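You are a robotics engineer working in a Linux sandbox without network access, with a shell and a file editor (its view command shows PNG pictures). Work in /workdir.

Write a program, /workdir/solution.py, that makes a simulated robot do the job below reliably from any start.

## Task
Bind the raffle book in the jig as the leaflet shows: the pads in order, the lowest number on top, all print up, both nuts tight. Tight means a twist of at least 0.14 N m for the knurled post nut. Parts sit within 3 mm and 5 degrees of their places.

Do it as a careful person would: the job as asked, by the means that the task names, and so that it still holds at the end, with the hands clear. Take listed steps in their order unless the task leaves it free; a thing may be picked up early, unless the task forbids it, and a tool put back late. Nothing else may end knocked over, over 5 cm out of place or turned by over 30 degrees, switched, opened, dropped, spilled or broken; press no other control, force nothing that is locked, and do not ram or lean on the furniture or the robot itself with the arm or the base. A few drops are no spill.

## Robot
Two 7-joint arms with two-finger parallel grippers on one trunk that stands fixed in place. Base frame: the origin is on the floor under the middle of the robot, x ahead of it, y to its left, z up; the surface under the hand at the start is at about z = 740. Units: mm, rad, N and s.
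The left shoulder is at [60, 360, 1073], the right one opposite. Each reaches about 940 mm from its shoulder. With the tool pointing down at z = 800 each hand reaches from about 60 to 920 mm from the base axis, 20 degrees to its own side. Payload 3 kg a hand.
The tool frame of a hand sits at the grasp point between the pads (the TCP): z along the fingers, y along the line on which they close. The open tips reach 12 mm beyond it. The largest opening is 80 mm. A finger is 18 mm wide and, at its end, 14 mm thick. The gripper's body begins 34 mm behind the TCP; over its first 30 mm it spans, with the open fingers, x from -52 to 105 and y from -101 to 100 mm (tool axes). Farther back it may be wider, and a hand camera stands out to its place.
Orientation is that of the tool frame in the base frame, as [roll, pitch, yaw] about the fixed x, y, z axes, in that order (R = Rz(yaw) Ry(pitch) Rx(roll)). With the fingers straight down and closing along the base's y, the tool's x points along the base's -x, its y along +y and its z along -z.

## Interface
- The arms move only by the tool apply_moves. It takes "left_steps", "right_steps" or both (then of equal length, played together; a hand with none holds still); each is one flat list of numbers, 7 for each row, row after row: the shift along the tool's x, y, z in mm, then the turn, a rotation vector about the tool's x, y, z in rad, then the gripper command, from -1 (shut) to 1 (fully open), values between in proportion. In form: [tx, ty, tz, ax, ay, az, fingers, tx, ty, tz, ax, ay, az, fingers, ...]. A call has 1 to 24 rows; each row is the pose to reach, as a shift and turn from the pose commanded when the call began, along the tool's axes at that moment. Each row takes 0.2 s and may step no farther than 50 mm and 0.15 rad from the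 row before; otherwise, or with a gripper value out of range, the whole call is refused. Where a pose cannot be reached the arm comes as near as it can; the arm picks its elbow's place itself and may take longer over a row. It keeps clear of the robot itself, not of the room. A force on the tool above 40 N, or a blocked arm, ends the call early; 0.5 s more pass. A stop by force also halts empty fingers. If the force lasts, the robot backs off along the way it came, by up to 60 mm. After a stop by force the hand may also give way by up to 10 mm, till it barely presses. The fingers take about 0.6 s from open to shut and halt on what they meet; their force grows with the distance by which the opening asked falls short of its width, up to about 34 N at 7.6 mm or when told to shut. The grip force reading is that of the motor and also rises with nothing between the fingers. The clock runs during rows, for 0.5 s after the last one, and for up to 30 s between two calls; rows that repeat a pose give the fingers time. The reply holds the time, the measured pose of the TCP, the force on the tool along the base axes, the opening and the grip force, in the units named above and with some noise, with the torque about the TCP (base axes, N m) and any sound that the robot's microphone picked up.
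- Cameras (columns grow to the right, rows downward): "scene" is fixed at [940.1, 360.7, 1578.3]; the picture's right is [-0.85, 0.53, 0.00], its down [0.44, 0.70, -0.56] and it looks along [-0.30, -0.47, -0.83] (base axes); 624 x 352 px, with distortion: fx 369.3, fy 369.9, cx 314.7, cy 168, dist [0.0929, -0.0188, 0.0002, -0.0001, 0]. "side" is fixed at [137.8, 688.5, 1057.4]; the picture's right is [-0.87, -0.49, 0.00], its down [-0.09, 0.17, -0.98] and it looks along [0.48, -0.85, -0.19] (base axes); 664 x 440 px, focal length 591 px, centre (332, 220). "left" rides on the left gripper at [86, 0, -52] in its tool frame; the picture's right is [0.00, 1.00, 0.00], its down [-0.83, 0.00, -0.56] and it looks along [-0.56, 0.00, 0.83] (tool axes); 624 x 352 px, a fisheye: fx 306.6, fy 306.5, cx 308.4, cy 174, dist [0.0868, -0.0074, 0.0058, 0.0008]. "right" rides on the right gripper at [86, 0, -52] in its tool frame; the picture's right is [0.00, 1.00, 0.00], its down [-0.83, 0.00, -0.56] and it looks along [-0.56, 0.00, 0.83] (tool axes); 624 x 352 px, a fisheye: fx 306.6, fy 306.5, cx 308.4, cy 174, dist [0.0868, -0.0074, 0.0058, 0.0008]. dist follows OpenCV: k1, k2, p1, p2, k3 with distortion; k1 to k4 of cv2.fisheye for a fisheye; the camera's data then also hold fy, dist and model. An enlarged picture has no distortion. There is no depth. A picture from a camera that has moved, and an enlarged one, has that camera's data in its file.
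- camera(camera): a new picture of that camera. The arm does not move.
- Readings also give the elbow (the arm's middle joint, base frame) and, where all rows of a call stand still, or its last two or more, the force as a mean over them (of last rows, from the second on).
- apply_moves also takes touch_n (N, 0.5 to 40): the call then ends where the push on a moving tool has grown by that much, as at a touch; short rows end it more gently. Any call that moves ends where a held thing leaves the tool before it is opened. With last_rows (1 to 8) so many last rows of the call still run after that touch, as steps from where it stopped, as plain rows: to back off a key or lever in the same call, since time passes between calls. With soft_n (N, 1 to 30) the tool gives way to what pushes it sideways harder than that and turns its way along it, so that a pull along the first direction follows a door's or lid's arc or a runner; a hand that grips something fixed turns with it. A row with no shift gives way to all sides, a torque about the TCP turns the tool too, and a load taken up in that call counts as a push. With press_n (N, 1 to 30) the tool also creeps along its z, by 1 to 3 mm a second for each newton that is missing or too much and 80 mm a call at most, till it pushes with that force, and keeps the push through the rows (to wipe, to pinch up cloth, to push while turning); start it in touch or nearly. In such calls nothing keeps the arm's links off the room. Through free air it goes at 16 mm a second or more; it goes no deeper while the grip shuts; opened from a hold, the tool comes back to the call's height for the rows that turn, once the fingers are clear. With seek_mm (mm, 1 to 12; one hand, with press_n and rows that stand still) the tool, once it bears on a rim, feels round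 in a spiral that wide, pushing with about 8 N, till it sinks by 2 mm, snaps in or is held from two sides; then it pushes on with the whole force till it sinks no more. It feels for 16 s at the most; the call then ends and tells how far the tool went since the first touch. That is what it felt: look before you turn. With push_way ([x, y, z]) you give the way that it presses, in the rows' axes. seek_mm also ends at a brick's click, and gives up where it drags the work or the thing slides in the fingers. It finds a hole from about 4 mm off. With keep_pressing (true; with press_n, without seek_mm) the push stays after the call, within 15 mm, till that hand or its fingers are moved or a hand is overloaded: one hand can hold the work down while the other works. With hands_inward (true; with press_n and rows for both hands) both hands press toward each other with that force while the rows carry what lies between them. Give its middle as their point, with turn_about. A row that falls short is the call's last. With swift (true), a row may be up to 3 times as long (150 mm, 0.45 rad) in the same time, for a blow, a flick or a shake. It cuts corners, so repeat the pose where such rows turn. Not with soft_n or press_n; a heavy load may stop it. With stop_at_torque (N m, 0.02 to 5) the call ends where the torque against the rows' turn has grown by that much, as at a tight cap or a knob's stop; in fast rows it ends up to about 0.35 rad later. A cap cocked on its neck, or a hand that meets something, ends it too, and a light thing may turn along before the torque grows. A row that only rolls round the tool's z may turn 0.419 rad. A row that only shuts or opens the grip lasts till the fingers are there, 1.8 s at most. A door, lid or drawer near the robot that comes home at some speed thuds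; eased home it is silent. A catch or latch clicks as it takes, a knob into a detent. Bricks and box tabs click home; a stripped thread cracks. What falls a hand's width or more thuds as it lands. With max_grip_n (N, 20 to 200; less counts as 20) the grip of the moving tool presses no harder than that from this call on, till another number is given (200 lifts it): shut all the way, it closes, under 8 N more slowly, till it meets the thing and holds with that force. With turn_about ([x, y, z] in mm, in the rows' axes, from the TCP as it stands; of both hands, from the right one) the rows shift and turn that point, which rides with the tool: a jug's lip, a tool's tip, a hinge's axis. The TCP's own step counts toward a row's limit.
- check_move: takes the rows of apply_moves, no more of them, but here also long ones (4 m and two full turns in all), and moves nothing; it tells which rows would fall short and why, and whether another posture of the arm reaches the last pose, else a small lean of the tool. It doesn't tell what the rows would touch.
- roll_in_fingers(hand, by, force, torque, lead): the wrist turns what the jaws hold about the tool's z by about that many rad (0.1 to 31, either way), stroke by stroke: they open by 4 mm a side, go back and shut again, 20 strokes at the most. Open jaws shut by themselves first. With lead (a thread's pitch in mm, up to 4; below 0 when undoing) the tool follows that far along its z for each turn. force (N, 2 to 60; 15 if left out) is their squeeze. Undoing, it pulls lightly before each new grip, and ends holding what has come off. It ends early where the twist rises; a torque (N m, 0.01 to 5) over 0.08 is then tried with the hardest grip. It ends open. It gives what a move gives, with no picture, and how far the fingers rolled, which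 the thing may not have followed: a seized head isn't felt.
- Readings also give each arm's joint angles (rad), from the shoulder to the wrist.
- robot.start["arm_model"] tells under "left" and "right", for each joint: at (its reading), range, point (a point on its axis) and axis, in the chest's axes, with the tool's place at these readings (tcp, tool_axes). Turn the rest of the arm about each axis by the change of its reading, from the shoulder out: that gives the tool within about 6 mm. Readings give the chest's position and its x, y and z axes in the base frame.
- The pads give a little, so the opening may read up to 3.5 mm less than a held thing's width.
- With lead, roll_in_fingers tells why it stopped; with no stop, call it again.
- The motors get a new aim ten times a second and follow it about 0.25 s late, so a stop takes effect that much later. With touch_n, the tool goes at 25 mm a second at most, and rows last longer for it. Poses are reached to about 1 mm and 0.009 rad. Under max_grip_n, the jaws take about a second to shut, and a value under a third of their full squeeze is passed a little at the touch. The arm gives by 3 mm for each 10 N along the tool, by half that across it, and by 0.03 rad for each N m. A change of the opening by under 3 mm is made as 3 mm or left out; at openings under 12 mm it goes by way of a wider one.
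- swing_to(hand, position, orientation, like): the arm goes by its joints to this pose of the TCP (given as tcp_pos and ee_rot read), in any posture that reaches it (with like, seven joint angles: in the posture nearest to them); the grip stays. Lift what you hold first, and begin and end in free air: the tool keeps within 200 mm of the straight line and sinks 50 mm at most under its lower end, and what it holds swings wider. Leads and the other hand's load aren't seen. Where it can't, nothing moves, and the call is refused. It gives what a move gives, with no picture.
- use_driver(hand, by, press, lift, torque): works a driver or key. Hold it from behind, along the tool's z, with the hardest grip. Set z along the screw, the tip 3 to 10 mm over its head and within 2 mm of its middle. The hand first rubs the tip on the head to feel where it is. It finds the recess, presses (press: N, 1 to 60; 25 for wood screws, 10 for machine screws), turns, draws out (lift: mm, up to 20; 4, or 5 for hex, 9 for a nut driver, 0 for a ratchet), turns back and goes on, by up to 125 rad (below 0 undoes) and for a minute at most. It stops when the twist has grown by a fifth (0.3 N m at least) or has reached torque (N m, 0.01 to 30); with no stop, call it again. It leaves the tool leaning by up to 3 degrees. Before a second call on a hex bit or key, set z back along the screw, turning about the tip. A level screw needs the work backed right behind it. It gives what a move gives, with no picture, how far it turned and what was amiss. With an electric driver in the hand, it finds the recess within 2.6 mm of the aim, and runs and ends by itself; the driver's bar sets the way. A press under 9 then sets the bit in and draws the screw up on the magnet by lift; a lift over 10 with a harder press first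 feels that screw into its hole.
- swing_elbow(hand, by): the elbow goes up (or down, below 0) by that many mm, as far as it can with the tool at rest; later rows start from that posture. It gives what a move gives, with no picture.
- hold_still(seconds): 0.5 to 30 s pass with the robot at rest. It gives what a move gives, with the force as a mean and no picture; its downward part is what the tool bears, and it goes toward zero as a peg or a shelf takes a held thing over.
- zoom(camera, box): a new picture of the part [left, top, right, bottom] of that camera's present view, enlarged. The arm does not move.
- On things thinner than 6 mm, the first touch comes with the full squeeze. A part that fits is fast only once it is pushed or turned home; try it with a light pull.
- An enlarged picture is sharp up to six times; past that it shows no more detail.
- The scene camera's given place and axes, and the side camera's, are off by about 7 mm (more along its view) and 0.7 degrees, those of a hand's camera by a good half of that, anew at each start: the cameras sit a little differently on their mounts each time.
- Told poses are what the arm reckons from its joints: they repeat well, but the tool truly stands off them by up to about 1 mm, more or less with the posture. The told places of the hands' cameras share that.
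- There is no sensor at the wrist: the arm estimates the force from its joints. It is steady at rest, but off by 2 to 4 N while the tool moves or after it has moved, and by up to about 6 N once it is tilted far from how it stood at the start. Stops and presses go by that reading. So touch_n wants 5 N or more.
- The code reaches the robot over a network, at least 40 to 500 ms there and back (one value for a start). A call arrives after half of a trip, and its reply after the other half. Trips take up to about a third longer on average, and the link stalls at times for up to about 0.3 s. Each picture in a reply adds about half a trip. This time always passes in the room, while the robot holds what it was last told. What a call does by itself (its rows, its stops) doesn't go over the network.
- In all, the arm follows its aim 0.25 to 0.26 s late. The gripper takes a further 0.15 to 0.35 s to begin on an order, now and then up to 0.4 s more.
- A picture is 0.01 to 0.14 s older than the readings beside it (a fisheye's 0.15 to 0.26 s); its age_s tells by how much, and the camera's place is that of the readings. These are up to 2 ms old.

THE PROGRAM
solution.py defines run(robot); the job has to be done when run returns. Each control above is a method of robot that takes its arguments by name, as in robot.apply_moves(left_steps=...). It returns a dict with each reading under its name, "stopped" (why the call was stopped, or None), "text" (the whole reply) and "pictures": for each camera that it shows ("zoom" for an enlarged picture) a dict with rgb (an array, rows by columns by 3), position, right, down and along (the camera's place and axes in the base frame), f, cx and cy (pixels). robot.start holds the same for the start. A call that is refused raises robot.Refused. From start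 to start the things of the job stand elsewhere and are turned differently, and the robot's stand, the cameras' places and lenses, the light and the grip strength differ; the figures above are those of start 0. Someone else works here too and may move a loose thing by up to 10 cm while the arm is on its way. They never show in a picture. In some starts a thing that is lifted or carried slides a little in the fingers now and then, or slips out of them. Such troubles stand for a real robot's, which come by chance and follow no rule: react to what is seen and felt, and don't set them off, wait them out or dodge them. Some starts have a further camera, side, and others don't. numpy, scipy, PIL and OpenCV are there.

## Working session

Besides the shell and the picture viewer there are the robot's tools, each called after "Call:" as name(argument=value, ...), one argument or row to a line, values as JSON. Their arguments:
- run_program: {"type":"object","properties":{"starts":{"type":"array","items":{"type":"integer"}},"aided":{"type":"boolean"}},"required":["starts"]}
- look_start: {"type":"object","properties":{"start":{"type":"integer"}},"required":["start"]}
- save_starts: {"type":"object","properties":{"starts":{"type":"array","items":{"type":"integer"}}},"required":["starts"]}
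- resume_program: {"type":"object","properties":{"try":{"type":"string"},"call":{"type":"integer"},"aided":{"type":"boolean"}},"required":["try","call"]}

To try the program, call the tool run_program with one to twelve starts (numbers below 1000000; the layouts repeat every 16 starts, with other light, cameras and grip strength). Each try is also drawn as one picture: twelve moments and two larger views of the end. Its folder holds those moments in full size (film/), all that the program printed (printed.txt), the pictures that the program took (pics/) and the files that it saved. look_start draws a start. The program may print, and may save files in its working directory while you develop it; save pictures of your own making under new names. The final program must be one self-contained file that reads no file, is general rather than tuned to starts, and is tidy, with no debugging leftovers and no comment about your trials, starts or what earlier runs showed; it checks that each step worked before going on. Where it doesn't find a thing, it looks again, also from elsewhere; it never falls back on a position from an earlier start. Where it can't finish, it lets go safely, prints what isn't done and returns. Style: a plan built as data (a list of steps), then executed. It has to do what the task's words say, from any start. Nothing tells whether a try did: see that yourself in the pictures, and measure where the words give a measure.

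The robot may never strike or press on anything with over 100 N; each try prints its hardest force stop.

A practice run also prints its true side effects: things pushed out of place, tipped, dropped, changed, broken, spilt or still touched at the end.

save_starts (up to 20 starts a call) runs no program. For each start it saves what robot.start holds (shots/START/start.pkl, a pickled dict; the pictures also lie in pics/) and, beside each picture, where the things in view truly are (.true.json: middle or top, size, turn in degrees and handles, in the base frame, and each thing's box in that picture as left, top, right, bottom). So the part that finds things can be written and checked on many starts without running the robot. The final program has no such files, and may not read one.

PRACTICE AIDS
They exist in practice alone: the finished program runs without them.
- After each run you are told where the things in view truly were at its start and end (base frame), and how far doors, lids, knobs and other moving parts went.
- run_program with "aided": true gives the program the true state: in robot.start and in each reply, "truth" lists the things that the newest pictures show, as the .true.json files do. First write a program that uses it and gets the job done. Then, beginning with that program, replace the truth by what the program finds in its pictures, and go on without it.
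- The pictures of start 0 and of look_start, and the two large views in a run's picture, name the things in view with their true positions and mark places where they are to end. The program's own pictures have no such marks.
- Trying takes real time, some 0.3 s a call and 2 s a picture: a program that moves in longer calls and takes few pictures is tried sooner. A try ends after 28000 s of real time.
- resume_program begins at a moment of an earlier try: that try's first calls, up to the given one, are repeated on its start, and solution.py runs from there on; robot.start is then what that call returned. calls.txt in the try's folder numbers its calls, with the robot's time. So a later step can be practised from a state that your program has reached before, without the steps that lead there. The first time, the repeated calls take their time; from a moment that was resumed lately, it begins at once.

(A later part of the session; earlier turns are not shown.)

```bash
cd /workdir && cat src/a_geometry.py src/b_things.py
```

```text
"""Bind the raffle book: back board, six pads, cover, clamp strip and two nuts.

Poses are 4 x 4 matrices in the base frame; lengths are in mm, angles in rad.
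A part's frame lies under its middle: x along it, y toward its holes, z up.
"""
import functools
import itertools
import math
from dataclasses import dataclass

import cv2
import numpy as np
from scipy.spatial.transform import Rotation

# ------------------------------------------------------------------ geometry


def shift(x=0.0, y=0.0, z=0.0):
    pose = np.eye(4)
    pose[:3, 3] = x, y, z
    return pose


def turn(x=0.0, y=0.0, z=0.0):
    pose = np.eye(4)
    pose[:3, :3] = Rotation.from_rotvec([x, y, z]).as_matrix()
    return pose


def about(point, rotation):
    """The rotation, made about a point."""
    return shift(*point) @ rotation @ shift(*-np.asarray(point))


def inverse(pose):
    return np.linalg.inv(pose)


def carried(pose, points):
    return np.asarray(points, float) @ pose[:3, :3].T + pose[:3, 3]


def place(pose):
    return pose[:3, 3]


def rotvec(pose):
    return Rotation.from_matrix(pose[:3, :3]).as_rotvec()


def length(vectors):
    return np.linalg.norm(vectors, axis=-1)


def unit(vectors):
    return vectors / (length(vectors)[..., None] + 1e-12)


def wrapped(angle):
    return (angle + math.pi) % math.tau - math.pi


def heading(pose):
    return math.atan2(pose[1, 0], pose[0, 0])


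def slope(pose):
    """Angle between a part's z and the vertical."""
    return math.acos(np.clip(pose[2, 2], -1, 1))


def lattice(*axes):
    return np.array(list(itertools.product(*axes)), float)


def span(low, high, step):
    return np.linspace(low, high, max(2, math.ceil((high - low) / step) + 1))


DOWN = turn(y=math.pi)
FLIP = turn(z=math.pi)

# -------------------------------------------------------------------- things

# Brightness, log(red / green) and log(blue / green), each less that of the table; then their spreads.
COLOURS = {
    "table": ((-0.10, 0.00, 0.00), (0.35, 0.07, 0.07)),
    "wood": ((0.22, 0.58, -0.22), (0.35, 0.10, 0.08)),
    "fence": ((-0.45, 0.85, 0.00), (0.35, 0.18, 0.15)),
    "red": ((-0.36, 1.20, 0.20), (0.35, 0.28, 0.10)),
    "brass": ((0.45, 0.42, -0.52), (0.30, 0.09, 0.15)),
    "post": ((0.00, 0.45, -0.65), (0.50, 0.18, 0.28)),
    "steel": ((0.70, 0.23, 0.20), (0.45, 0.09, 0.09)),
    "orange": ((0.46, 0.60, -0.39), (0.25, 0.13, 0.07)),
    "blue": ((0.62, 0.02, 0.37), (0.30, 0.09, 0.09)),
    "green": ((0.55, -0.05, -0.07), (0.20, 0.07, 0.06)),
    "pink": ((0.65, 0.59, 0.33), (0.30, 0.13, 0.09)),
    "yellow": ((0.55, 0.32, -0.60), (0.30, 0.09, 0.12)),
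    "white": ((0.80, 0.26, 0.15), (0.30, 0.08, 0.08)),
}

HOLE_X, HOLE_Y, HOLE_RADIUS = 50.0, 17.5, 3.2
POST_TOP, POST_RADIUS = 74.0, 2.5
JIG_HEIGHT, FENCE_HEIGHT = 12.0, 8.0
LEAFLET_RISE = 1.37
FINGERTIP = 12.0


@dataclass(frozen=True)
class Outline:
    """The edges of a level rectangle, the top of a slab of that depth."""
    name: str
    colour: str
    middle: tuple
    half: tuple
    depth: float

    def trace(self, eye):
        rows = []
        for axis, sign in itertools.product((0, 1), (-1, 1)):
            out, along = np.eye(3)[axis] * sign, np.eye(3)[1 - axis]
            reach = self.half[1 - axis] - 2
            steps = span(-reach, reach, min(4.0, reach / 3))[:, None]
            rows += [(point, along, out) for point in self.middle + out * self.half[axis] + steps * along]
        return np.array(rows)


@dataclass(frozen=True)
class Ring:
    """The rim of a level disc (sign 1) or hole (sign -1)."""
    name: str
    colour: str
    middle: tuple
    radius: float
    sign: int = 1
    depth: float = 0.0

    def trace(self, eye):
        angle = np.linspace(0, math.tau, 16 if self.radius < 6 else 40, endpoint=False)
        out = np.c_[np.cos(angle), np.sin(angle), 0 * angle]
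        return np.stack([self.middle + self.radius * out, np.cross([0, 0, 1], out), self.sign * out], 1)


@dataclass(frozen=True)
class Rod:
    """The two flanks of an upright cylinder, as seen from the eye."""
    name: str
    colour: str
    foot: tuple
    height: float
    radius: float
    depth: float = 0.0

    def trace(self, eye):
        toward = (eye - self.foot) * [1, 1, 0]
        if length(toward) < 3 * self.radius:
            return np.zeros((0, 3, 3))
        bearing, aside = math.atan2(toward[1], toward[0]), math.acos(self.radius / length(toward))
        outs = [np.array([math.cos(a), math.sin(a), 0]) for a in (bearing - aside, bearing + aside)]
        return np.array([(self.foot + self.radius * out + [0, 0, z], (0, 0, 1), out)
                         for out in outs for z in span(0, self.height, min(3.0, self.height / 6))])


@dataclass(frozen=True)
class Dome:
    """The upper half of a ball's silhouette, as seen from the eye."""
    name: str
    colour: str
    middle: tuple
    radius: float
    depth: float = 0.0

    def trace(self, eye):
        sight = unit(self.middle - eye)
        side = unit(np.cross(sight, [0, 0, 1]))
        angle = np.linspace(-1.1, 1.1, 11)[:, None]
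        out = np.cos(angle) * np.cross(side, sight) + np.sin(angle) * side
        return np.stack([self.middle + self.radius * out, np.cross(sight, out), out], 1)


@dataclass(frozen=True)
class Thing:
    name: str
    kind: str
    colour: str
    size: tuple
    edges: tuple
    hole_y: float = 0.0

    def corners(self, pose, margin=0.0):
        x, y = self.size[0] / 2 + margin, self.size[1] / 2 + margin
        return carried(pose, lattice((-x, x), (-y, y), (0, 40 if self.kind == "board" else self.size[2])))


def slab_edges(colour, size):
    return (Outline("outline", colour, (0, 0, size[2]), (size[0] / 2, size[1] / 2), size[2]),)


def post_edges(low):
    """The posts' flanks from that height up."""
    return tuple(Rod("posts", "post", (x, HOLE_Y, low), POST_TOP - 3 - low, POST_RADIUS) for x in (-HOLE_X, HOLE_X))


POST_TIPS = tuple(Dome("tips", "post", (x, HOLE_Y, POST_TOP - 2.45), POST_RADIUS) for x in (-HOLE_X, HOLE_X))


def leaf(name, kind, colour, size, hole_y=HOLE_Y):
    """A flat part that is threaded on the posts."""
    holes = tuple(Ring("holes", colour, (x, hole_y, size[2]), HOLE_RADIUS, -1) for x in (-HOLE_X, HOLE_X))
    return Thing(name, kind, colour, size, slab_edges(colour, size) + holes, hole_y)


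def pad(colour):
    return leaf(f"{colour} pad", "pad", colour, (150, 55, 8))


JIG = Thing("jig", "jig", "wood", (208, 99, 0), (
    Outline("outline", "wood", (0, 0, -1.55), (104.7, 49.65), JIG_HEIGHT),
    *(Ring("screws", "steel", (x, y, 0.8), 3.9) for x in (-95, 95) for y in (-38, 38))))
BOARD = Thing("back board", "board", "red", (152, 56, 4), slab_edges("red", (152, 56, 4)) + post_edges(10))
COVER = leaf("cover", "cover", "red", (152, 56, 4))
STRIP = leaf("clamp strip", "strip", "steel", (140, 18, 5), hole_y=0.0)
NUT = Thing("nut", "nut", "brass", (20.6, 20.6, 12), (
    Ring("outline", "brass", (0, 0, 12), 10.3, depth=12),
    Ring("holes", "brass", (0, 0, 12), 2.6, -1),
    Rod("flanks", "post", (0, 0, 1), 10, 10.4)))



def hand_boxes(opening):
    """The hand as boxes in the tool frame, each as (low corner, high corner); the fingertips come first."""
    half = opening / 2
    return np.array([
        ((-9, half, -8), (9, half + 14, FINGERTIP)), ((-9, -half - 14, -8), (9, -half, FINGERTIP)),
        ((-10, half, -34), (10, half + 26, -8)), ((-10, -half - 26, -34), (10, -half, -8)),
        ((-26, -102, -44), (26, 102, -34)), ((-32, -102, -105), (32, 102, -44)),
        ((-52, -17, -80), (-28, 17, -38)), ((70, -15, -70), (105, 15, -33)), ((25, -6, -90), (80, 6, -50))], float)
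```

```bash
cd /workdir && cat src/c_sight.py
```

```text
# --------------------------------------------------------------------- sight


def tones(rgb):
    log = np.log(np.maximum(rgb, 0) + 8)
    return np.stack([log.mean(-1), log[..., 0] - log[..., 1], log[..., 2] - log[..., 1]], -1)


def likeness(tone, middle, spread):
    return np.exp(-0.5 * np.square((tone - np.float32(middle)) / np.float32(spread)).sum(-1))


def table_tone(rgb):
    tone = tones(rgb[::4, ::4].astype(np.float32)).reshape(-1, 3)
    green = (tone[:, 1] < -0.08) & (tone[:, 2] < 0.0)
    return np.median(tone[green] if green.any() else tone, axis=0)


class Lens:
    """What is learnt about one hand's camera: its true seat on its mount, and how it sees the table."""

    def __init__(self):
        self.seat = np.eye(4)
        self.table = None


class View:
    """An enlarged picture with the poses of the camera and the tool that took it, and the tool's opening."""

    def __init__(self, picture, lens, tool, opening):
        self.lens, self.tool, self.opening = lens, tool, opening
        self.rgb = cv2.GaussianBlur(np.asarray(picture["rgb"], np.float32), (0, 0), 0.7)
        self.focal, self.centre = picture["f"], np.array([picture["cx"], picture["cy"]]) - 0.5
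        axes = np.array([picture["right"], picture["down"], picture["along"]]).T
        self.told = shift(*picture["position"]) @ turn(*Rotation.from_matrix(axes).as_rotvec())
        if lens.table is None:
            lens.table = table_tone(self.rgb)

    @property
    def camera(self):
        return self.told @ self.lens.seat

    def pixels(self, points):
        local = carried(inverse(self.camera), points)
        return local[..., :2] / np.maximum(local[..., 2:], 1e-3) * self.focal + self.centre

    def shows(self, pixels, margin=0):
        return ((pixels >= margin) & (pixels <= np.array(self.rgb.shape[1::-1]) - 1 - margin)).all(-1)

    def unhidden(self, pixels):
        """Which pixels show the room and not the hand itself."""
        mask = np.ones(self.rgb.shape[:2], np.uint8)
        for low, high in hand_boxes(self.opening)[:5]:
            corners = self.pixels(carried(self.tool, lattice(*zip(low - 3, high + 3))))
            cv2.fillConvexPoly(mask, cv2.convexHull(np.clip(corners, -9999, 9999).astype(np.int32)), 0)
        column, row = np.moveaxis(np.clip(pixels, 0, np.array(mask.shape[::-1]) - 1).astype(int), -1, 0)
        return self.shows(pixels) & (mask[row, column] > 0)

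    def sample(self, pixels):
        grid = np.clip(pixels, -9, 9999).astype(np.float32)
        grid = grid.reshape(-1, grid.shape[-2], 2)
        rgb = cv2.remap(self.rgb, grid, None, cv2.INTER_LINEAR, borderMode=cv2.BORDER_REPLICATE)
        return rgb.reshape(pixels.shape[:-1] + (3,))

    def tone(self, rgb):
        return tones(rgb) - self.lens.table

    def likeness(self, colour, points):
        pixels = self.pixels(points)
        return likeness(self.tone(self.sample(pixels)), *COLOURS[colour]) * self.shows(pixels)


CELL = 2.0
FIELD = np.stack(np.meshgrid(np.arange(230, 981, CELL), np.arange(-640, 561, CELL), indexing="ij"), -1)


def field_at(z):
    """The work area as a grid of points at one height."""
    return np.dstack([FIELD, np.full(FIELD.shape[:2], z)])


def footprint(size, angle, grow):
    """A mask, in cells, of a thing lying at that angle."""
    n = math.ceil((math.hypot(*size[:2]) / 2 + 14) / CELL)
    x, y = np.mgrid[-n:n + 1, -n:n + 1] * CELL
    if size[0] == size[1]:
        return (np.hypot(x, y) <= size[0] / 2 + grow).astype(np.float32)
    along, across = x * math.cos(angle) + y * math.sin(angle), y * math.cos(angle) - x * math.sin(angle)
    return ((abs(along) <= size[0] / 2 + grow) & (abs(across) <= size[1] / 2 + grow)).astype(np.float32)


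def sightings(view, thing, heights, farthest):
    """Rough poses of patches with the thing's colour and shape, as (score, pose), the best first."""
    found = []
    angles = [0.0] if thing.kind == "nut" else np.arange(0, math.pi, math.pi / 36)
    for z in heights:
        points = field_at(z)
        rows, columns = np.nonzero(view.shows(view.pixels(points)))
        if not rows.size:
            continue
        points = points[rows.min():rows.max() + 1, columns.min():columns.max() + 1]
        like = np.minimum(1.5 * view.likeness(thing.colour, points), 1).astype(np.float32)
        scores = []
        for angle in angles:
            face = footprint(thing.size, angle, -1)
            rim = footprint(thing.size, angle, 9) - footprint(thing.size, angle, 3)
            kernel = face / face.sum() - rim / rim.sum()
            scores.append(cv2.filter2D(like, -1, kernel, borderType=cv2.BORDER_CONSTANT))
        best, which = np.max(scores, 0) * (points[..., 0] < farthest), np.argmax(scores, 0)
        for _ in range(3):
            cell = np.unravel_index(best.argmax(), best.shape)
            pose = shift(*points[cell]) @ turn(z=angles[which[cell]]) @ shift(z=-thing.size[2])
            found.append((float(best[cell]), pose))
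            best[length(points - points[cell]) < 0.3 * thing.size[0] + 8] = 0
    return sorted((item for item in found if item[0] > 0.2), key=lambda item: -item[0])


def match_edge(view, edge, pose, reach):
    """Look across one edge of a thing, up to reach mm each way, for the border of its colour.

    Gives the edge's points in view, their normals in the picture, the pixels found and how sure each is.
    """
    eye = carried(inverse(pose), place(view.camera))
    point, along, out = edge.trace(eye).transpose(1, 0, 2)
    flank = edge.depth * (unit(eye - point) * out).sum(-1)
    at = view.pixels(carried(pose, point))
    keep = view.shows(at, 4) & ((flank < 1.0) | (reach < 1.3))
    if not keep.any():
        return np.zeros((0, 3)), np.zeros((0, 2)), np.zeros((0, 2)), np.zeros(0)
    points, at = carried(pose, point[keep]), at[keep]
    tangent = unit(view.pixels(carried(pose, point + 0.1 * along))[keep] - at)
    normal = tangent[:, ::-1] * [1, -1]
    normal *= np.sign(((view.pixels(carried(pose, point + 0.1 * out))[keep] - at) * normal).sum(-1))[:, None]
    per_mm = view.focal / np.median(carried(inverse(view.camera), points)[:, 2])
    far = max(3, round(reach * per_mm))
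    window = int(np.clip(0.4 * far, 2, max(2, (4 if isinstance(edge, Outline) else 1.5) * per_mm)))
    steps = np.arange(-far - window, far + window + 2) - 0.5
    line = at[:, None] + steps[:, None] * normal[:, None]
    profile = sum(view.sample(line + side * tangent[:, None]) for side in (-1, 0, 1)) / 3
    total = np.cumsum(np.pad(profile, ((0, 0), (1, 0), (0, 0))), axis=1)
    means = (total[:, window:] - total[:, :-window]) / window
    inner, outer = means[:, :-window], means[:, window:]
    contrast = length(inner - outer)
    middle, spread = COLOURS[edge.colour]
    tone_in, tone_out = view.tone(inner), view.tone(outer)
    akin = likeness(tone_in, middle, spread) > 0.1
    if akin.any():
        middle = np.median(tone_in[akin], axis=0)
    like_in, like_out = (likeness(t, middle, np.multiply(spread, 1.3)) for t in (tone_in, tone_out))
    offset = np.arange(-far - 1, far + 2)
    sure = np.minimum(1.5 * like_in, 1) * (1 - 0.75 * like_out) * contrast ** 2 / (contrast ** 2 + 12 ** 2)
    peak = (contrast >= np.roll(contrast, 1, 1)) & (contrast > np.roll(contrast, -1, 1)) & (abs(offset) <= far)
    best = np.clip((sure * peak * (1 - 0.4 * (offset / far) ** 2)).argmax(1), 1, len(offset) - 2)
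    rows = np.arange(len(at))
    before, top, after = (contrast[rows, best + i] for i in (-1, 0, 1))
    fine = np.clip(0.5 * (before - after) / np.minimum(before - 2 * top + after, -1e-6), -0.5, 0.5)
    return points, normal, at + (offset[best] + fine)[:, None] * normal, (sure * peak)[rows, best]


@dataclass
class Fit:
    pose: np.ndarray
    support: dict


WIDE, NARROW = (16, 12, 8, 5, 3, 2, 1.2, 0.8, 0.8), (3, 2, 1.2, 0.8, 0.8)
FREE = (30, 30, 30, 0.5, 0.5, 0.5)
LEVEL = (30, 30, 30, 2e-4, 2e-4, 0.5)
SLIDING = (30, 30, 0.01, 2e-4, 2e-4, 0.5)
SEAT = (5, 5, 5, 0.01, 0.01, 0.01)


def fit(edges, views, guess, reaches=WIDE, freedom=FREE, reseat=False):
    """Move the guess till the edges lie on those in the views; with reseat, also the camera on its mount.

    freedom is how far the pose may stray: mm along, and rad about, its own axes.
    """
    pose, lens = guess, views[0].lens
    stiffness = 1 / np.square(freedom + SEAT)
    support = {}
    for reach in reaches:
        matches = [(view, edge.name, *match_edge(view, edge, pose, reach)) for view in views for edge in edges
                   if reach < 6 or getattr(edge, "radius", 9) > 6 or len(edges) < 3]
        matches = [(view, name, carried(inverse(pose), points), *rest) for view, name, points, *rest in matches]
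        for _ in range(3):
            normal_matrix = np.diag(stiffness)
            stray = inverse(guess) @ pose
            pull = stiffness * np.r_[place(stray), rotvec(stray), place(lens.seat), rotvec(lens.seat)]
            support = {}
            for view, name, points, normal, found, sure in matches:
                in_camera = inverse(view.camera) @ pose
                local = carried(in_camera, points)
                scale = view.focal / np.maximum(local[:, 2], 1.0)
                miss = ((view.pixels(carried(pose, points)) - found) * normal).sum(-1)
                way = np.c_[normal, -(normal * local[:, :2]).sum(-1) * scale / view.focal] * scale[:, None]
                own = way @ in_camera[:3, :3]
                slopes = np.c_[own, np.cross(points, own), -way * reseat, -np.cross(local, way) * reseat]
                slack = np.maximum(0.3 * reach * scale, 0.7)
                weight = sure * (sure > 0.08) / (1 + (miss / slack) ** 2) ** 2 / (0.5 * slack) ** 2
                normal_matrix += slopes.T @ (slopes * weight[:, None])
                pull += slopes.T @ (miss * weight)
                support.setdefault(name, []).extend((sure > 0.12) & (abs(miss) < np.maximum(0.4 * scale, 1.0)))
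            step = -np.linalg.solve(normal_matrix, pull)
            pose = pose @ shift(*step[:3]) @ turn(*step[3:6])
            if reseat:
                lens.seat = lens.seat @ shift(*step[6:9]) @ turn(*step[9:])
    return Fit(pose, {name: float(np.mean(hits)) for name, hits in support.items() if hits})
```

```bash
cd /workdir && cat src/d_arms.py
```

```text
# ---------------------------------------------------------------------- arms


class Trouble(Exception):
    """Something did not go as meant; the step can be tried again."""


SHOULDER = np.array([60.0, 360.0, 0.0])
REACH, WRIST_BACK, WRIST_ASIDE = 712.0, 207.0, 88.0
TWIST_LIMIT = 2.62
ROW_SHIFT, ROW_TURN, ROWS_PER_CALL = 40.0, 0.14, 22
FULL_OPENING = 80.0
TOUCH = 6.0
SCATTER = np.diag(np.square([0.32] * 3 + [0.003] * 3))
UNSURE = np.diag(np.square([2.0] * 3 + [0.01] * 3))
CAMERA = shift(86, 0, -52) @ turn(y=-0.595)


def upright(yaw):
    """The tool with its fingers straight down."""
    return turn(z=yaw) @ DOWN


def lean_of(tool):
    """The rotation vector that tips a tool from straight down to its pose."""
    return unit(np.cross([0, 0, -1], tool[:3, 2])) * slope(DOWN @ tool)


def raised(pose, by):
    return shift(z=by) @ pose


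def adjoint(pose):
    rotation = pose[:3, :3]
    return np.block([[rotation, np.cross(place(pose), rotation.T).T], [np.zeros((3, 3)), rotation]])


class Arm:
    """One arm, its gripper and its camera.

    Rows count from the commanded pose, which is never told. aim is the estimate of it, kept by a Kalman
    filter from the readings, which scatter round it; doubt is that estimate's covariance.
    """

    def __init__(self, robot, side):
        self.robot, self.side = robot, side
        self.sign = 1 if side == "left" else -1
        start = robot.start
        self.shoulder = start["chest position"] + SHOULDER * [1, self.sign, 1] @ np.array(start["chest axes"])
        self.fisheye = start["pictures"][side]
        self.lens = Lens()
        self.jig = None
        self.rest(start)
        self.opening = self.width

    def read(self, reply):
        self.pose = shift(*reply[f"{self.side}_tcp_pos"])
        self.pose[:3, :3] = Rotation.from_euler("xyz", reply[f"{self.side}_ee_rot"]).as_matrix()
        self.width = reply[f"{self.side}_width"]
        self.force = np.array(reply[f"{self.side}_contact_force"])

    def rest(self, reply):
        """Take in a reply after which the commanded pose is known only from the reading."""
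        self.read(reply)
        self.aim, self.doubt = self.pose, UNSURE

    def follow(self, reply, goal):
        """Take in a reply to rows that ran to their end."""
        self.read(reply)
        carry = adjoint(inverse(goal) @ self.aim)
        doubt = carry @ self.doubt @ carry.T
        miss = np.r_[place(inverse(goal) @ self.pose), rotvec(inverse(goal) @ self.pose)]
        if miss @ np.linalg.solve(doubt + SCATTER, miss) > 40:
            return self.rest(reply)
        gain = doubt @ np.linalg.inv(doubt + SCATTER)
        mend = gain @ miss
        self.aim, self.doubt = goal @ shift(*mend[:3]) @ turn(*mend[3:]), doubt - gain @ doubt + SCATTER / 200

    def azimuth(self, point):
        return math.atan2(point[1] - self.shoulder[1], point[0] - self.shoulder[0])

    def middle_yaw(self, point):
        """The tool's yaw at a point when the last joint is in the middle of its range."""
        return self.azimuth(point) - self.sign * math.pi / 4

    def twist(self, tool):
        yaw = heading(turn(*-lean_of(tool)) @ tool @ DOWN)
        return wrapped(yaw - self.middle_yaw(place(tool)))

    def stretch(self, tool):
        wrist = place(tool) - WRIST_BACK * tool[:3, 2] - self.shoulder
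        along = wrist @ tool[:3, 2]
        return math.hypot(along, length(wrist - along * tool[:3, 2]) - WRIST_ASIDE)

    def reaches(self, tool):
        return self.stretch(tool) < REACH and abs(self.twist(tool)) < TWIST_LIMIT

    def path(self, goal, stride):
        """Poses from the aim to the goal, turning the way round that the last joint allows."""
        first, last = (np.r_[place(pose), lean_of(pose), self.twist(pose) + self.middle_yaw(place(pose))]
                       for pose in (self.aim, goal))
        way = last - first
        count = max(1, length(way[:3]) / stride, (1.6 * length(way[3:6]) + abs(way[6])) / ROW_TURN)
        return [shift(*at[:3]) @ turn(*at[3:6]) @ upright(at[6])
                for at in np.linspace(first, last, math.ceil(count) + 1)[1:]]

    def play(self, poses, **options):
        """Run through poses; gives the reason of an early stop, or None."""
        for first in range(0, len(poses), ROWS_PER_CALL):
            batch = poses[first:first + ROWS_PER_CALL]
            steps = [inverse(self.aim) @ pose for pose in batch]
            fingers = 2 * min(self.opening / FULL_OPENING, 1.0) - 1
            rows = [float(value) for step in steps for value in (*place(step), *rotvec(step), fingers)]
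            reply = self.robot.apply_moves(**{f"{self.side}_steps": rows}, **options)
            if reply["stopped"]:
                self.rest(reply)
                if "left the tool" in reply["stopped"]:
                    raise Trouble("the part slipped out of the fingers")
                return reply["stopped"]
            self.follow(reply, batch[-1])
        return None

    def go(self, goal, stride=ROW_SHIFT):
        """Move through free air."""
        for _ in range(3):
            stop = self.play(self.path(goal, stride) + [goal])
            if stop:
                raise Trouble(f"the {self.side} arm was stopped: {stop}")
            off = inverse(goal) @ self.pose
            if length(place(off)) < 3 and length(rotvec(off)) < 0.02:
                return
        raise Trouble(f"the {self.side} arm falls short of its goal")

    def feel(self, goal, stride):
        """Move till the goal or a touch; gives how far short of the goal the tool has stopped."""
        stop = self.play(self.path(goal, stride), touch_n=TOUCH)
        return length(place(goal) - place(self.pose)) if stop else 0.0

    def grip(self, opening):
        self.opening = opening
        self.play([self.aim] * 2)

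    def rise(self, z, stride=ROW_SHIFT):
        if place(self.aim)[2] < z - 2:
            self.go(raised(self.aim, z - place(self.aim)[2]), stride)

    def travel(self, goal, height):
        """Go to a pose, crossing the table no lower than that height."""
        if length((place(goal) - place(self.aim))[:2]) > 6 or length(rotvec(inverse(self.aim) @ goal)) > 0.1:
            self.rise(height)
            if place(goal)[2] < height - 2:
                self.go(raised(goal, height - place(goal)[2]))
        self.go(goal)

    def look(self, points):
        """An enlarged picture that takes in these points."""
        lens = self.fisheye
        local = carried(inverse(self.pose @ CAMERA), points)
        angle = np.arctan2(length(local[:, :2]), local[:, 2])
        radius = lens["f"] * angle * (1 + lens["dist"][0] * angle ** 2)
        pixels = radius[:, None] * unit(local[:, [1, 0]] * [1, -1]) + [lens["cx"], lens["cy"]]
        low, high = pixels.min(0) - 12, pixels.max(0) + 12
        size = np.array(lens["rgb"].shape[1::-1])
        top, bottom = np.clip(low[1], 0, size[1] - 20), np.clip(high[1], 20, size[1])
        half = max(55, (high[0] - low[0]) / 2, *(abs(row - (top + bottom) / 2) for row in (low[1], high[1])))
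        half = min(half, 260)
        middle = np.clip((low[0] + high[0]) / 2, half, size[0] - half)
        box = [int(value) for value in (middle - half, top, middle + half, bottom)]
        picture = self.robot.zoom(camera=self.side, box=box)["pictures"]["zoom"]
        return View(picture, self.lens, self.pose, self.width)

    def viewpoint(self, target, distance, yaw=0.0, tilt=0.595, aside=0.0):
        """A tool pose from which the camera looks at the target, leaned toward the shoulder if need be.

        yaw counts from the arm's azimuth, toward the roomier side; at the default tilt the camera looks down.
        """
        azimuth = self.azimuth(target)
        camera = shift(*target) @ upright(azimuth - self.sign * yaw) @ turn(aside, tilt) @ turn(y=-0.595)
        tool = camera @ shift(z=-distance) @ inverse(CAMERA)
        across = np.array([math.sin(azimuth), -math.cos(azimuth), 0])
        for lean in np.arange(0, 0.9, 0.05):
            leaned = about(target, turn(*lean * across)) @ tool
            if self.reaches(leaned):
                return leaned
        return None
```

```bash
cd /workdir && cat src/e_room.py
```

```text
# ---------------------------------------------------------- room for the hand

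LOW_THINGS, LYING_LEAVES = 12.0, 20.0


def hand_points(opening):
    """Points on the underside and the flanks of the hand, in the tool frame."""
    points = []
    for low, high in hand_boxes(opening):
        xs, ys = span(low[0], high[0], 4.5), span(low[1], high[1], 4.5)
        layers = span(low[2], high[2], 20)
        points += [lattice(xs, ys, high[2:]), lattice(xs[[0, -1]], ys, layers), lattice(xs, ys[[0, -1]], layers)]
    return np.vstack(points)


def cells(points):
    index = np.rint((points[..., :2] - FIELD[0, 0]) / CELL).astype(int)
    return tuple(np.moveaxis(np.clip(index, 0, np.array(FIELD.shape[:2]) - 1), -1, 0))


def under(pose, half_x, half_y):
    """The cells that lie under a rectangle."""
    local = (FIELD - place(pose)[:2]) @ turn(z=heading(pose))[:2, :2]
    return (abs(local) <= (half_x, half_y)).all(-1)


class Ground:
    """How high the loose things stand over the table, cell by cell, as the pictures last showed it."""

    def __init__(self):
        self.heights = np.full(FIELD.shape[:2], np.nan)

    def note(self, view, table, leaves):
        """Take in a picture from above; leaves are the colours of the flat parts that still lie about."""
        pixels = view.pixels(field_at(table + 8))
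        seen = view.unhidden(pixels)
        tone = view.tone(view.sample(pixels))
        heights = np.where(likeness(tone, *COLOURS["table"]) > 0.005, 0, LOW_THINGS).astype(np.uint8)
        for colour in leaves:
            patch = (likeness(tone, *COLOURS[colour]) > 0.15).astype(np.uint8)
            patch = cv2.morphologyEx(patch, cv2.MORPH_OPEN, np.ones((3, 3), np.uint8))
            heights[cv2.morphologyEx(patch, cv2.MORPH_CLOSE, np.ones((5, 5), np.uint8)) > 0] = LYING_LEAVES
        self.heights[seen] = cv2.medianBlur(heights, 3)[seen]

    def leaflet_foot(self, jig):
        """The x at which the leaflet begins: the first long stretch behind the jig with no bare table."""
        band = self.heights[:, abs(FIELD[0, :, 1] - place(jig)[1]) < 190]
        taken, seen = (band > 0).sum(1), np.isfinite(band).sum(1)
        walled = (taken > 85) & (taken > 0.9 * seen) & (FIELD[:, 0, 0] > place(jig)[0] + 100)
        return FIELD[walled.argmax(), 0, 0] if walled.any() else FIELD[-1, 0, 0]


class Relief:
    """The heights of all that the hand has to keep clear of."""

    def __init__(self, heights):
        self.heights = heights.astype(np.float32)
        self.grown = cv2.dilate(self.heights, cv2.getStructuringElement(cv2.MORPH_ELLIPSE, (7, 7)))

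    def clash(self, points):
        """How deep these points reach into things, and into the margin round them."""
        index = cells(points)
        return [float(np.max(heights[index] - points[:, 2], initial=0)) for heights in (self.heights, self.grown)]


# -------------------------------------------------------------------- grasps

LEAF_OFFSET = 8.0
POST_GRIP = 60.0
TIP_GAP = 0.8


@dataclass(frozen=True)
class Grasp:
    """A way to take a part: the tool's pose in the part's frame, and the width that it closes on."""
    hold: np.ndarray
    width: float
    opening: float
    cost: float


def leaned_hold(thing, at, pitch, roll, gap):
    """The hold at that place, leaned, with its lowest fingertip gap mm over the part's underside.

    Gives None if a finger would not reach far enough down the part's flank.
    """
    width, thickness = thing.size[1:]
    tool = at @ turn(roll, pitch)
    tips = carried(tool, lattice((-7, 0, 7), (-width / 2, width / 2), (FINGERTIP,)))
    lift = gap - tips[:, 2].min()
    bite = thickness - lift - tips[2:4, 2].max()
    if bite < min(3.0, thickness / 2):
        return None
    contact = tool[:3, 2] * (FINGERTIP - bite / 2)
    return shift(-contact[0], -contact[1], lift) @ tool


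@functools.cache
def grasps(thing):
    """All ways to take a part, the plainest first."""
    found = []
    if thing.kind == "board":
        for x, quarter, pitch in itertools.product((-HOLE_X, HOLE_X), range(4), np.arange(-3, 4) * 0.1):
            hold = shift(x, HOLE_Y, POST_GRIP) @ upright(quarter * math.pi / 2) @ turn(y=pitch)
            found.append(Grasp(hold, 2 * POST_RADIUS, 30, 3 * (quarter % 2 == 0) + 20 * abs(pitch)))
        return sorted(found, key=lambda grasp: grasp.cost)
    width = thing.size[1]
    if thing.kind == "nut":
        places = [(upright(yaw), 0) for yaw in np.arange(24) * math.tau / 24]
        rolls, gaps, openings = (0,), (1.5,), (width + 14, width + 7)
    else:
        offsets = (LEAF_OFFSET, -8, 24, -24, 38, -38, 50, -50, 58, -58)
        places = [(upright(yaw) @ shift(x), abs(x - LEAF_OFFSET) / 12) for yaw in (0, math.pi) for x in offsets]
        rolls, gaps, openings = np.arange(-6, 7) * 0.045, (TIP_GAP, -2.5, -5.5, -8.5), (width + 13,)
    for (at, base), pitch, roll in itertools.product(places, np.arange(-7, 8) * 0.08, rolls):
        for gap in gaps:
            hold = leaned_hold(thing, at, pitch, roll, gap)
            if hold is not None:
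                cost = base + 14 * abs(pitch) + 45 * abs(roll) + 0.5 * (gaps[0] - gap)
                found += [Grasp(hold, width, opening, cost + 2 * i) for i, opening in enumerate(openings)]
                break
    return sorted(found, key=lambda grasp: grasp.cost)


def fit_for_mounting(thing, hold, seat):
    """Whether a part held like this can go straight to its seat on the back board."""
    if thing.kind == "board":
        return True
    lean = slope(DOWN @ hold)
    if thing.kind == "nut":
        return lean < 0.07 and length(place(hold)[:2]) < 3.0
    tips = carried(hold, lattice((-7, 7), (-thing.size[1] / 2, thing.size[1] / 2), (FINGERTIP,)))
    posts = lattice((-HOLE_X, HOLE_X), (HOLE_Y,), span(0, POST_TOP, 3))
    posts = carried(inverse(seat @ hold), posts)[:, None]
    low, high = hand_boxes(thing.size[1] + 13).transpose(1, 0, 2)
    fouled = ((posts > low - POST_RADIUS - 0.5) & (posts < high + POST_RADIUS + 0.5)).all(-1).any()
    return lean < 0.12 and abs(hold[0, 3]) < 26 and tips[:, 2].min() > -2.0 and not fouled
```

```bash
cd /workdir && cat src/f_work.py
```

```text
# ---------------------------------------------------------------------- plan


@dataclass(frozen=True)
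class Step:
    """Bring one part to its seat, a pose in the back board's frame, by the named method of the Binder."""
    title: str
    thing: Thing
    seat: np.ndarray
    method: str


PADS_FROM_BELOW = ("orange", "blue", "green", "pink", "yellow", "white")


def make_plan():
    plan = [Step("lay the back board in the jig", BOARD, shift(), "lay_in")]
    level = BOARD.size[2]
    for thing in (*map(pad, PADS_FROM_BELOW), COVER, STRIP):
        seat = shift(0, HOLE_Y - thing.hole_y, level)
        plan.append(Step(f"thread the {thing.name} on the posts", thing, seat, "thread"))
        level += thing.size[2]
    for side, x in (("left", -HOLE_X), ("right", HOLE_X)):
        plan.append(Step(f"tighten a nut on the {side} post", NUT, shift(x, HOLE_Y, level), "screw_on"))
    return plan


# ---------------------------------------------------------------------- work

TABLE_GUESS = 740.0
TRIES = 8
HOVER = 50.0
RELAY_COST = 12.0
CALIBRATION_VIEWS = ((380, 0, 0.595, 0), (250, 0, 0, 0), (250, 0, 0.5, 0.45), (250, 0, 0.5, -0.45),
                     (250, -1.5, 0.2, 0), (250, 1.5, 0.7, 0), (250, 3.0, 0.1, 0), (200, 1.6, 0, 0))
OVERVIEWS = ((600, 170, 0.0), (640, 60, 1.2), (460, 330, -0.8), (740, 260, 0.5), (420, 100, 2.0))
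NUT_LEAD, NUT_TORQUE = 2.0, 0.2


class Binder:
    """Carries out the plan, and keeps what is known of the work."""

    def __init__(self, robot, plan):
        self.robot, self.plan, self.done = robot, plan, []
        self.arms = [Arm(robot, side) for side in ("left", "right")]
        self.ground = Ground()
        self.table, self.jig, self.leaflet = TABLE_GUESS, None, FIELD[-1, 0, 0]
        self.overviews, self.last_seen = [], {}
        self.load = None

    # ---- moving about

    @property
    def post_top(self):
        return self.table + JIG_HEIGHT + POST_TOP

    @property
    def clear_height(self):
        return self.post_top + 45

    def park(self, arm):
        home = shift(480, arm.sign * 480, self.table + 280) @ upright(0)
        if length(place(arm.aim) - place(home)) > 20:
            arm.travel(home, self.clear_height)

    def send(self, arm, goal, opening=FULL_OPENING):
        """Move an empty hand to a pose, with the other out of its way."""
        for other in self.arms:
            if other is not arm:
                self.park(other)
        if goal is None:
            raise Trouble(f"the {arm.side} hand cannot get there")
        arm.opening = opening
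        arm.travel(goal, self.clear_height)

    def nearest_arm(self, point):
        return min(self.arms, key=lambda arm: length(arm.shoulder - point))

    def relief(self, without=None):
        """The heights round the work; without is a (thing, pose) that is about to be taken."""
        heights = self.table + np.nan_to_num(self.ground.heights, nan=LOW_THINGS)
        if without:
            thing, pose = without
            own = under(pose, thing.size[0] / 2 + 4, thing.size[1] / 2 + 4)
            if thing.kind == "nut":
                own = length(FIELD - place(pose)[:2]) < thing.size[0] / 2 + 4
            heights[own] = np.minimum(heights[own], max(self.table, place(pose)[2] - LOW_THINGS))
        top = place(self.jig)[2]
        heights[under(self.jig, 106, 51)] = top
        heights[under(self.jig, 84, 36) & ~under(self.jig, 44, 36)] = top + FENCE_HEIGHT
        for step in self.done:
            size = step.thing.size
            heights[under(self.jig @ step.seat, size[0] / 2 + 1, size[1] / 2 + 1)] = top + step.seat[2, 3] + size[2]
        if self.done:
            for x in (-HOLE_X, HOLE_X):
                heights[under(self.jig @ shift(x, HOLE_Y), 4, 4)] = self.post_top
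        return Relief(np.maximum(heights, self.table + LEAFLET_RISE * (FIELD[..., 0] - self.leaflet + 3)))

    # ---- looking

    def look_down(self, arm, spot, distance, radius, yaw=0.0):
        self.send(arm, arm.viewpoint(spot, distance, yaw))
        view = arm.look(spot + lattice((-radius, 0, radius), (0,), (0,)) @ turn(z=heading(arm.pose) + math.pi / 2)[:3, :3].T)
        lying = {step.thing.colour for step in self.plan[len(self.done):] if step.thing.kind != "nut"}
        self.ground.note(view, self.table, lying)
        return view

    def overview(self, arm, x, y, yaw):
        view = self.look_down(arm, np.array([x, arm.sign * y, self.table + 10]), 420, 400, yaw)
        self.overviews.append(view)
        return view

    def survey(self):
        """Look over the table, find the jig, and learn by it how each hand's camera sits."""
        for spot in OVERVIEWS:
            views = [self.overview(arm, *spot) for arm in self.arms]
            found = [item for view in views for item in sightings(view, JIG, [self.table + JIG_HEIGHT], self.leaflet)]
            for _, rough in sorted(found, key=lambda item: -item[0])[:2]:
                rough = rough if rough[0, 1] > 0 else rough @ FLIP
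                if all(self.calibrate(arm, rough) for arm in reversed(self.arms)):
                    self.jig = self.arms[1].jig
                    self.table = np.mean([place(arm.jig)[2] for arm in self.arms]) - JIG_HEIGHT
                    self.leaflet = self.ground.leaflet_foot(self.jig)
                    return
        raise Trouble("the jig was not found")

    def calibrate(self, arm, rough):
        views = []
        for spot in CALIBRATION_VIEWS:
            tool = arm.viewpoint(place(rough), *spot)
            if tool is not None and place(tool)[2] > self.clear_height - 10:
                self.send(arm, tool)
                views.append(arm.look(JIG.corners(rough, 12)))
        arm.lens.seat = np.eye(4)
        found = fit(JIG.edges, views, rough, WIDE, LEVEL, reseat=True)
        found = fit(JIG.edges, views, found.pose, NARROW, LEVEL, reseat=True)
        arm.jig = found.pose
        return found.support["outline"] > 0.4 and found.support["screws"] > 0.25

    def leads(self, thing):
        """Spots where a part may lie: where it was last seen, then what old and new overviews show."""
        if thing.name in self.last_seen:
            yield self.last_seen[thing.name]
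        heights = [self.table + thing.size[2] + lift for lift in (0, LOW_THINGS)]
        fresh = ([self.overview(arm, *spot)] for spot in OVERVIEWS for arm in self.arms)
        for views in itertools.chain([self.overviews[-2:]], fresh):
            found = [item for view in views for item in sightings(view, thing, heights, self.leaflet)]
            tried = []
            for _, rough in sorted(found, key=lambda item: -item[0]):
                if len(tried) < 2 and all(length(place(rough) - spot) > 60 for spot in tried):
                    tried.append(place(rough))
                    yield place(rough)

    def is_sound(self, thing, found):
        """Whether a fit shows that part, the right way up and not yet bound in."""
        bound = any(step.thing is thing and length(place(self.jig @ step.seat) - place(found.pose)) < 20
                    for step in self.done)
        height = place(found.pose)[2] - self.table
        return min(found.support.values()) > 0.45 and -6 < height < 100 and not bound

    def identify(self, view, thing):
        """The best fit of a part to what a view from above shows, or None."""
        fits = []
        lifts = (0, LOW_THINGS, 35, 60, 85)
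        for _, rough in sightings(view, thing, [self.table + thing.size[2] + z for z in lifts], self.leaflet)[:6]:
            flips = [shift()] if thing.kind in ("nut", "strip") else [shift(), FLIP]
            fits += [fit(thing.edges, [view], rough @ flip, WIDE, LEVEL if thing is NUT else FREE) for flip in flips]
            sound = [found for found in fits if self.is_sound(thing, found)]
            if sound:
                return max(sound, key=lambda found: sum(found.support.values())).pose
        return None

    def find(self, thing):
        for spot in self.leads(thing):
            spot = np.array([*spot[:2], self.table + 15])
            pose = self.identify(self.look_down(self.nearest_arm(spot), spot, 270, 175), thing)
            if pose is not None:
                self.last_seen[thing.name] = place(pose)
                return self.settled(thing, pose)
        raise Trouble(f"the {thing.name} is nowhere to be seen")

    def settled(self, thing, pose):
        """A fitted pose, made level if it nearly is; a nut near the table's height stands on the table."""
        if slope(pose) < 0.03:
            pose = shift(*place(pose)) @ turn(z=heading(pose))
        return pose

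    def view_book(self, arm, tool):
        """Look at the jig with the tool turned as for mounting; gives the view and the jig's pose in it."""
        self.send(arm, raised(tool, self.post_top + 34 - place(tool)[2]))
        view = arm.look(JIG.corners(arm.jig, 4))
        found = fit(JIG.edges, [view], arm.jig, NARROW, LEVEL)
        return view, found.pose

    def aim_point(self, arm, step, grasp, goal):
        """The part's seat as this hand's camera sees it from the mounting posture."""
        view, jig = self.view_book(arm, goal @ grasp.hold)
        if step.thing is not BOARD:
            posts = fit(post_edges(step.seat[2, 3] + 2), [view], jig, NARROW, SLIDING)
            if posts.support["posts"] < 0.3 or length(place(posts.pose) - place(jig)) > 3:
                raise Trouble("the posts are not where they belong")
            jig = posts.pose
        return jig @ inverse(self.jig) @ goal

    def in_hand(self, arm, thing, hold):
        """How the part really sits in the fingers."""
        expected = arm.pose @ inverse(hold)
        view = arm.look(thing.corners(expected, 3))
        found = fit(thing.edges, [view], expected, WIDE, LEVEL if thing is NUT else FREE)
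        if found.support["outline"] < 0.35:
            raise Trouble(f"the {thing.name} does not sit in the fingers as expected")
        return inverse(found.pose) @ view.tool

    # ---- taking and setting down

    def mounting_goal(self, arm, step, hold):
        """The part's pose in the book if this hand can mount it with this hold, else None."""
        turns = {"nut": np.arange(8) * math.tau / 8, "strip": (0, math.pi)}.get(step.thing.kind, (0,))
        seats = [step.seat @ turn(z=angle) for angle in turns]
        for seat in sorted(seats, key=lambda seat: abs(arm.twist(self.jig @ seat @ hold))):
            tool = self.jig @ seat @ hold
            if arm.reaches(tool) and arm.reaches(raised(tool, 90)) and fit_for_mounting(step.thing, hold, seat):
                return self.jig @ seat
        return None

    def choose_grasp(self, step, pose, shunned=()):
        """The best (arm, grasp) for a part that lies in that pose."""
        relief, points = self.relief((step.thing, pose)), {}
        best, lowest = None, math.inf
        for grasp in grasps(step.thing):
            if grasp.cost >= lowest:
                break
            tool = pose @ grasp.hold
            for arm in self.arms:
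                if not (arm.reaches(tool) and arm.reaches(raised(tool, 100))):
                    continue
                if grasp.opening not in points:
                    points[grasp.opening] = hand_points(grasp.opening)
                hard, soft = relief.clash(carried(tool, points[grasp.opening]))
                cost = grasp.cost + 6 * hard + min(0.4 * soft, 5) + (arm.stretch(tool) / REACH) ** 4
                cost += 0.3 * abs(arm.twist(tool))
                cost += 8 * sum(arm is other and np.allclose(grasp.hold, hold) for other, hold in shunned)
                if cost < lowest and self.mounting_goal(arm, step, grasp.hold) is None:
                    cost += RELAY_COST
                if cost < lowest:
                    best, lowest = (arm, grasp), cost
        if lowest > 70:
            raise Trouble(f"no hand can get at the {step.thing.name}")
        return best

    def take(self, arm, thing, pose, grasp):
        """Pick a part up and lift it clear."""
        self.send(arm, raised(pose @ grasp.hold, HOVER), grasp.opening)
        view = arm.look(thing.corners(pose, 12))
        found = fit(thing.edges, [view], pose, WIDE, LEVEL if thing is NUT else FREE)
        if min(found.support.values()) < 0.3 or length(thing.corners(found.pose) - thing.corners(pose)).max() > 8:
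            raise Trouble(f"the {thing.name} no longer lies where it was seen")
        tool = self.settled(thing, found.pose) @ grasp.hold
        arm.go(raised(tool, 24), 20)
        short = arm.feel(tool, 3)
        if short > 2.5:
            raise Trouble(f"the fingers met something beside the {thing.name}")
        if short:
            arm.go(raised(arm.aim, 0.8))
        arm.grip(0)
        if not grasp.width - 4 < arm.width < grasp.width + 3:
            raise Trouble(f"the fingers did not close on the {thing.name}")
        self.load = arm, thing, inverse(found.pose) @ arm.pose
        arm.go(raised(arm.aim, 20), 8)

    def carry(self, pose):
        """Bring the held part over a pose."""
        arm, thing, hold = self.load
        floor = self.post_top + 14 if self.done else self.table + 45
        goal = raised(pose, max(0.0, floor - place(pose)[2])) @ hold
        arm.travel(goal, place(goal)[2])

    def release(self):
        arm, thing, hold = self.load
        self.last_seen[thing.name] = place(arm.pose @ inverse(hold))
        arm.grip(min(arm.width + 14, FULL_OPENING) if thing is not BOARD else 30)
        self.load = None
        arm.go(raised(arm.aim, 20), 10)

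    def free_spot(self, step):
        """A pose on the bare table where the held part can be left, to be taken again more squarely."""
        arm, thing, hold = self.load
        relief, points = self.relief(), hand_points(arm.width + 14)
        taken = (relief.heights > self.table + 1).astype(np.float32)
        middle = place(self.jig)[:2] - (150, 0)
        options = []
        for yaw in heading(self.jig) + np.array([0, 0.5, -0.5]):
            room = footprint((thing.size[0] + 20, thing.size[1] + (20 if thing is NUT else 50)), yaw, 0)
            free = cv2.filter2D(taken, -1, room, borderType=cv2.BORDER_REPLICATE) < 0.5
            spots = FIELD[::5, ::5][free[::5, ::5]]
            options += [(length(spot - middle) + 60 * abs(yaw - heading(self.jig)), *spot, yaw) for spot in spots]
        plain = [grasp for grasp in grasps(thing) if grasp.cost < 0.5]
        for _, x, y, yaw in sorted(options)[:400]:
            for extra in np.arange(8) * math.tau / 8 if thing is NUT else (0, math.pi):
                pose = shift(x, y, self.table) @ turn(z=yaw + extra)
                tool = pose @ hold
                lowest = carried(tool, points)[:, 2].min()
                if not arm.reaches(tool) or relief.clash(carried(raised(tool, max(0, self.table - lowest)), points))[1] > 1:
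                    continue
                if any(other.reaches(pose @ grasp.hold) and self.mounting_goal(other, step, grasp.hold) is not None
                       and relief.clash(carried(pose @ grasp.hold, points))[1] < 1
                       for grasp in plain for other in self.arms):
                    return pose
        raise Trouble(f"there is no free spot for the {thing.name}")

    def set_aside(self, step):
        arm, thing, hold = self.load
        pose = self.free_spot(step)
        self.carry(pose)
        arm.go(raised(pose, 22) @ hold)
        if not arm.feel(raised(pose, 9) @ hold, 4):
            arm.feel(raised(pose, -1.5) @ hold, 1.5)
        self.release()

    # ---- mounting

    def regard_load(self):
        arm, thing, hold = self.load
        self.load = arm, thing, self.in_hand(arm, thing, hold)
        return self.load[2]

    def lay_in(self, step, goal):
        """Lower the back board between the fences."""
        arm = self.load[0]
        for nudge in ((0, 0), (0, 0), (0.6, 0.6), (-0.6, -0.6), (0.6, -0.6), (-0.6, 0.6)):
            arm.go(raised(goal, FENCE_HEIGHT + 6) @ self.load[2], 15)
            tool = goal @ shift(*nudge) @ self.regard_load()
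            arm.go(raised(tool, FENCE_HEIGHT + 3))
            if arm.feel(raised(tool, -0.5), 1.0) < 3:
                return self.release()
            arm.go(raised(arm.aim, 8))
        raise Trouble("the back board does not go in between the fences")

    def thread(self, step, goal):
        """Bring a leaf's holes over the posts and slide it down."""
        arm = self.load[0]
        tips = POST_TOP - step.seat[2, 3]
        for nudge in ((0, 0), (0, 0), (1.2, 0), (-1.2, 0), (0, 1.2), (0, -1.2)):
            hold = self.load[2]
            tool = goal @ shift(*nudge) @ hold
            arm.go(raised(tool, tips + 4))
            if not arm.feel(raised(tool, tips - 10), 1.5) and slope(inverse(hold) @ self.regard_load()) < 0.035:
                if not arm.feel(raised(tool, 4), 5) and arm.feel(raised(tool, -1), 1.0) < 3:
                    return self.release()
            arm.go(raised(tool, tips + 12), 6)
            if not fit_for_mounting(step.thing, self.regard_load(), inverse(self.jig) @ goal):
                break
        raise Trouble(f"the {step.thing.name} does not go down the posts")

    def screw_on(self, step, goal):
        raise SystemExit

    def is_mounted(self, arm, step, goal):
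        thing = step.thing
        view, jig = self.view_book(arm, arm.aim)
        goal = jig @ inverse(self.jig) @ goal
        found = fit(thing.edges, [view], goal, WIDE, LEVEL if thing is NUT else FREE)
        off = inverse(goal) @ found.pose
        return found.support["outline"] > 0.4 and length(place(off)) < 2.5 and slope(off) < 0.025

    # ---- steps

    def attempt(self, step, shunned):
        """One try at a step; gives whether the part is now in its seat."""
        thing = step.thing
        pose = self.find(thing)
        arm, grasp = self.choose_grasp(step, pose, shunned)
        goal = self.mounting_goal(arm, step, grasp.hold)
        aimed = None if goal is None else self.aim_point(arm, step, grasp, goal)
        shunned.append((arm, grasp.hold))
        self.take(arm, thing, pose, grasp)
        shunned.pop()
        if goal is not None:
            self.carry(goal)
        hold = self.regard_load()
        if goal is None or not fit_for_mounting(thing, hold, inverse(self.jig) @ goal):
            self.set_aside(step)
            return False
        getattr(self, step.method)(step, aimed)
        return self.is_mounted(arm, step, goal)

    def recover(self, step):
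        """Put down whatever is still held, and draw the hands up."""
        if self.load:
            arm, thing, hold = self.load
            self.last_seen[thing.name] = place(arm.pose @ inverse(hold))
            if arm.width > 3:
                self.set_aside(step)
        self.load = None
        for arm in self.arms:
            arm.rise(self.clear_height, 20)

    def carry_out(self, step):
        shunned = []
        for _ in range(TRIES):
            try:
                if self.attempt(step, shunned):
                    self.done.append(step)
                    return True
            except Trouble as trouble:
                print(f"{step.title}: {trouble}")
                self.recover(step)
        return False


def run(robot):
    plan = make_plan()
    binder = Binder(robot, plan)
    binder.survey()
    for step in plan:
        if not binder.carry_out(step):
            break
    for arm in binder.arms:
        binder.park(arm)
    for step in plan[len(binder.done):]:
        print(f"not done: {step.title}")
```

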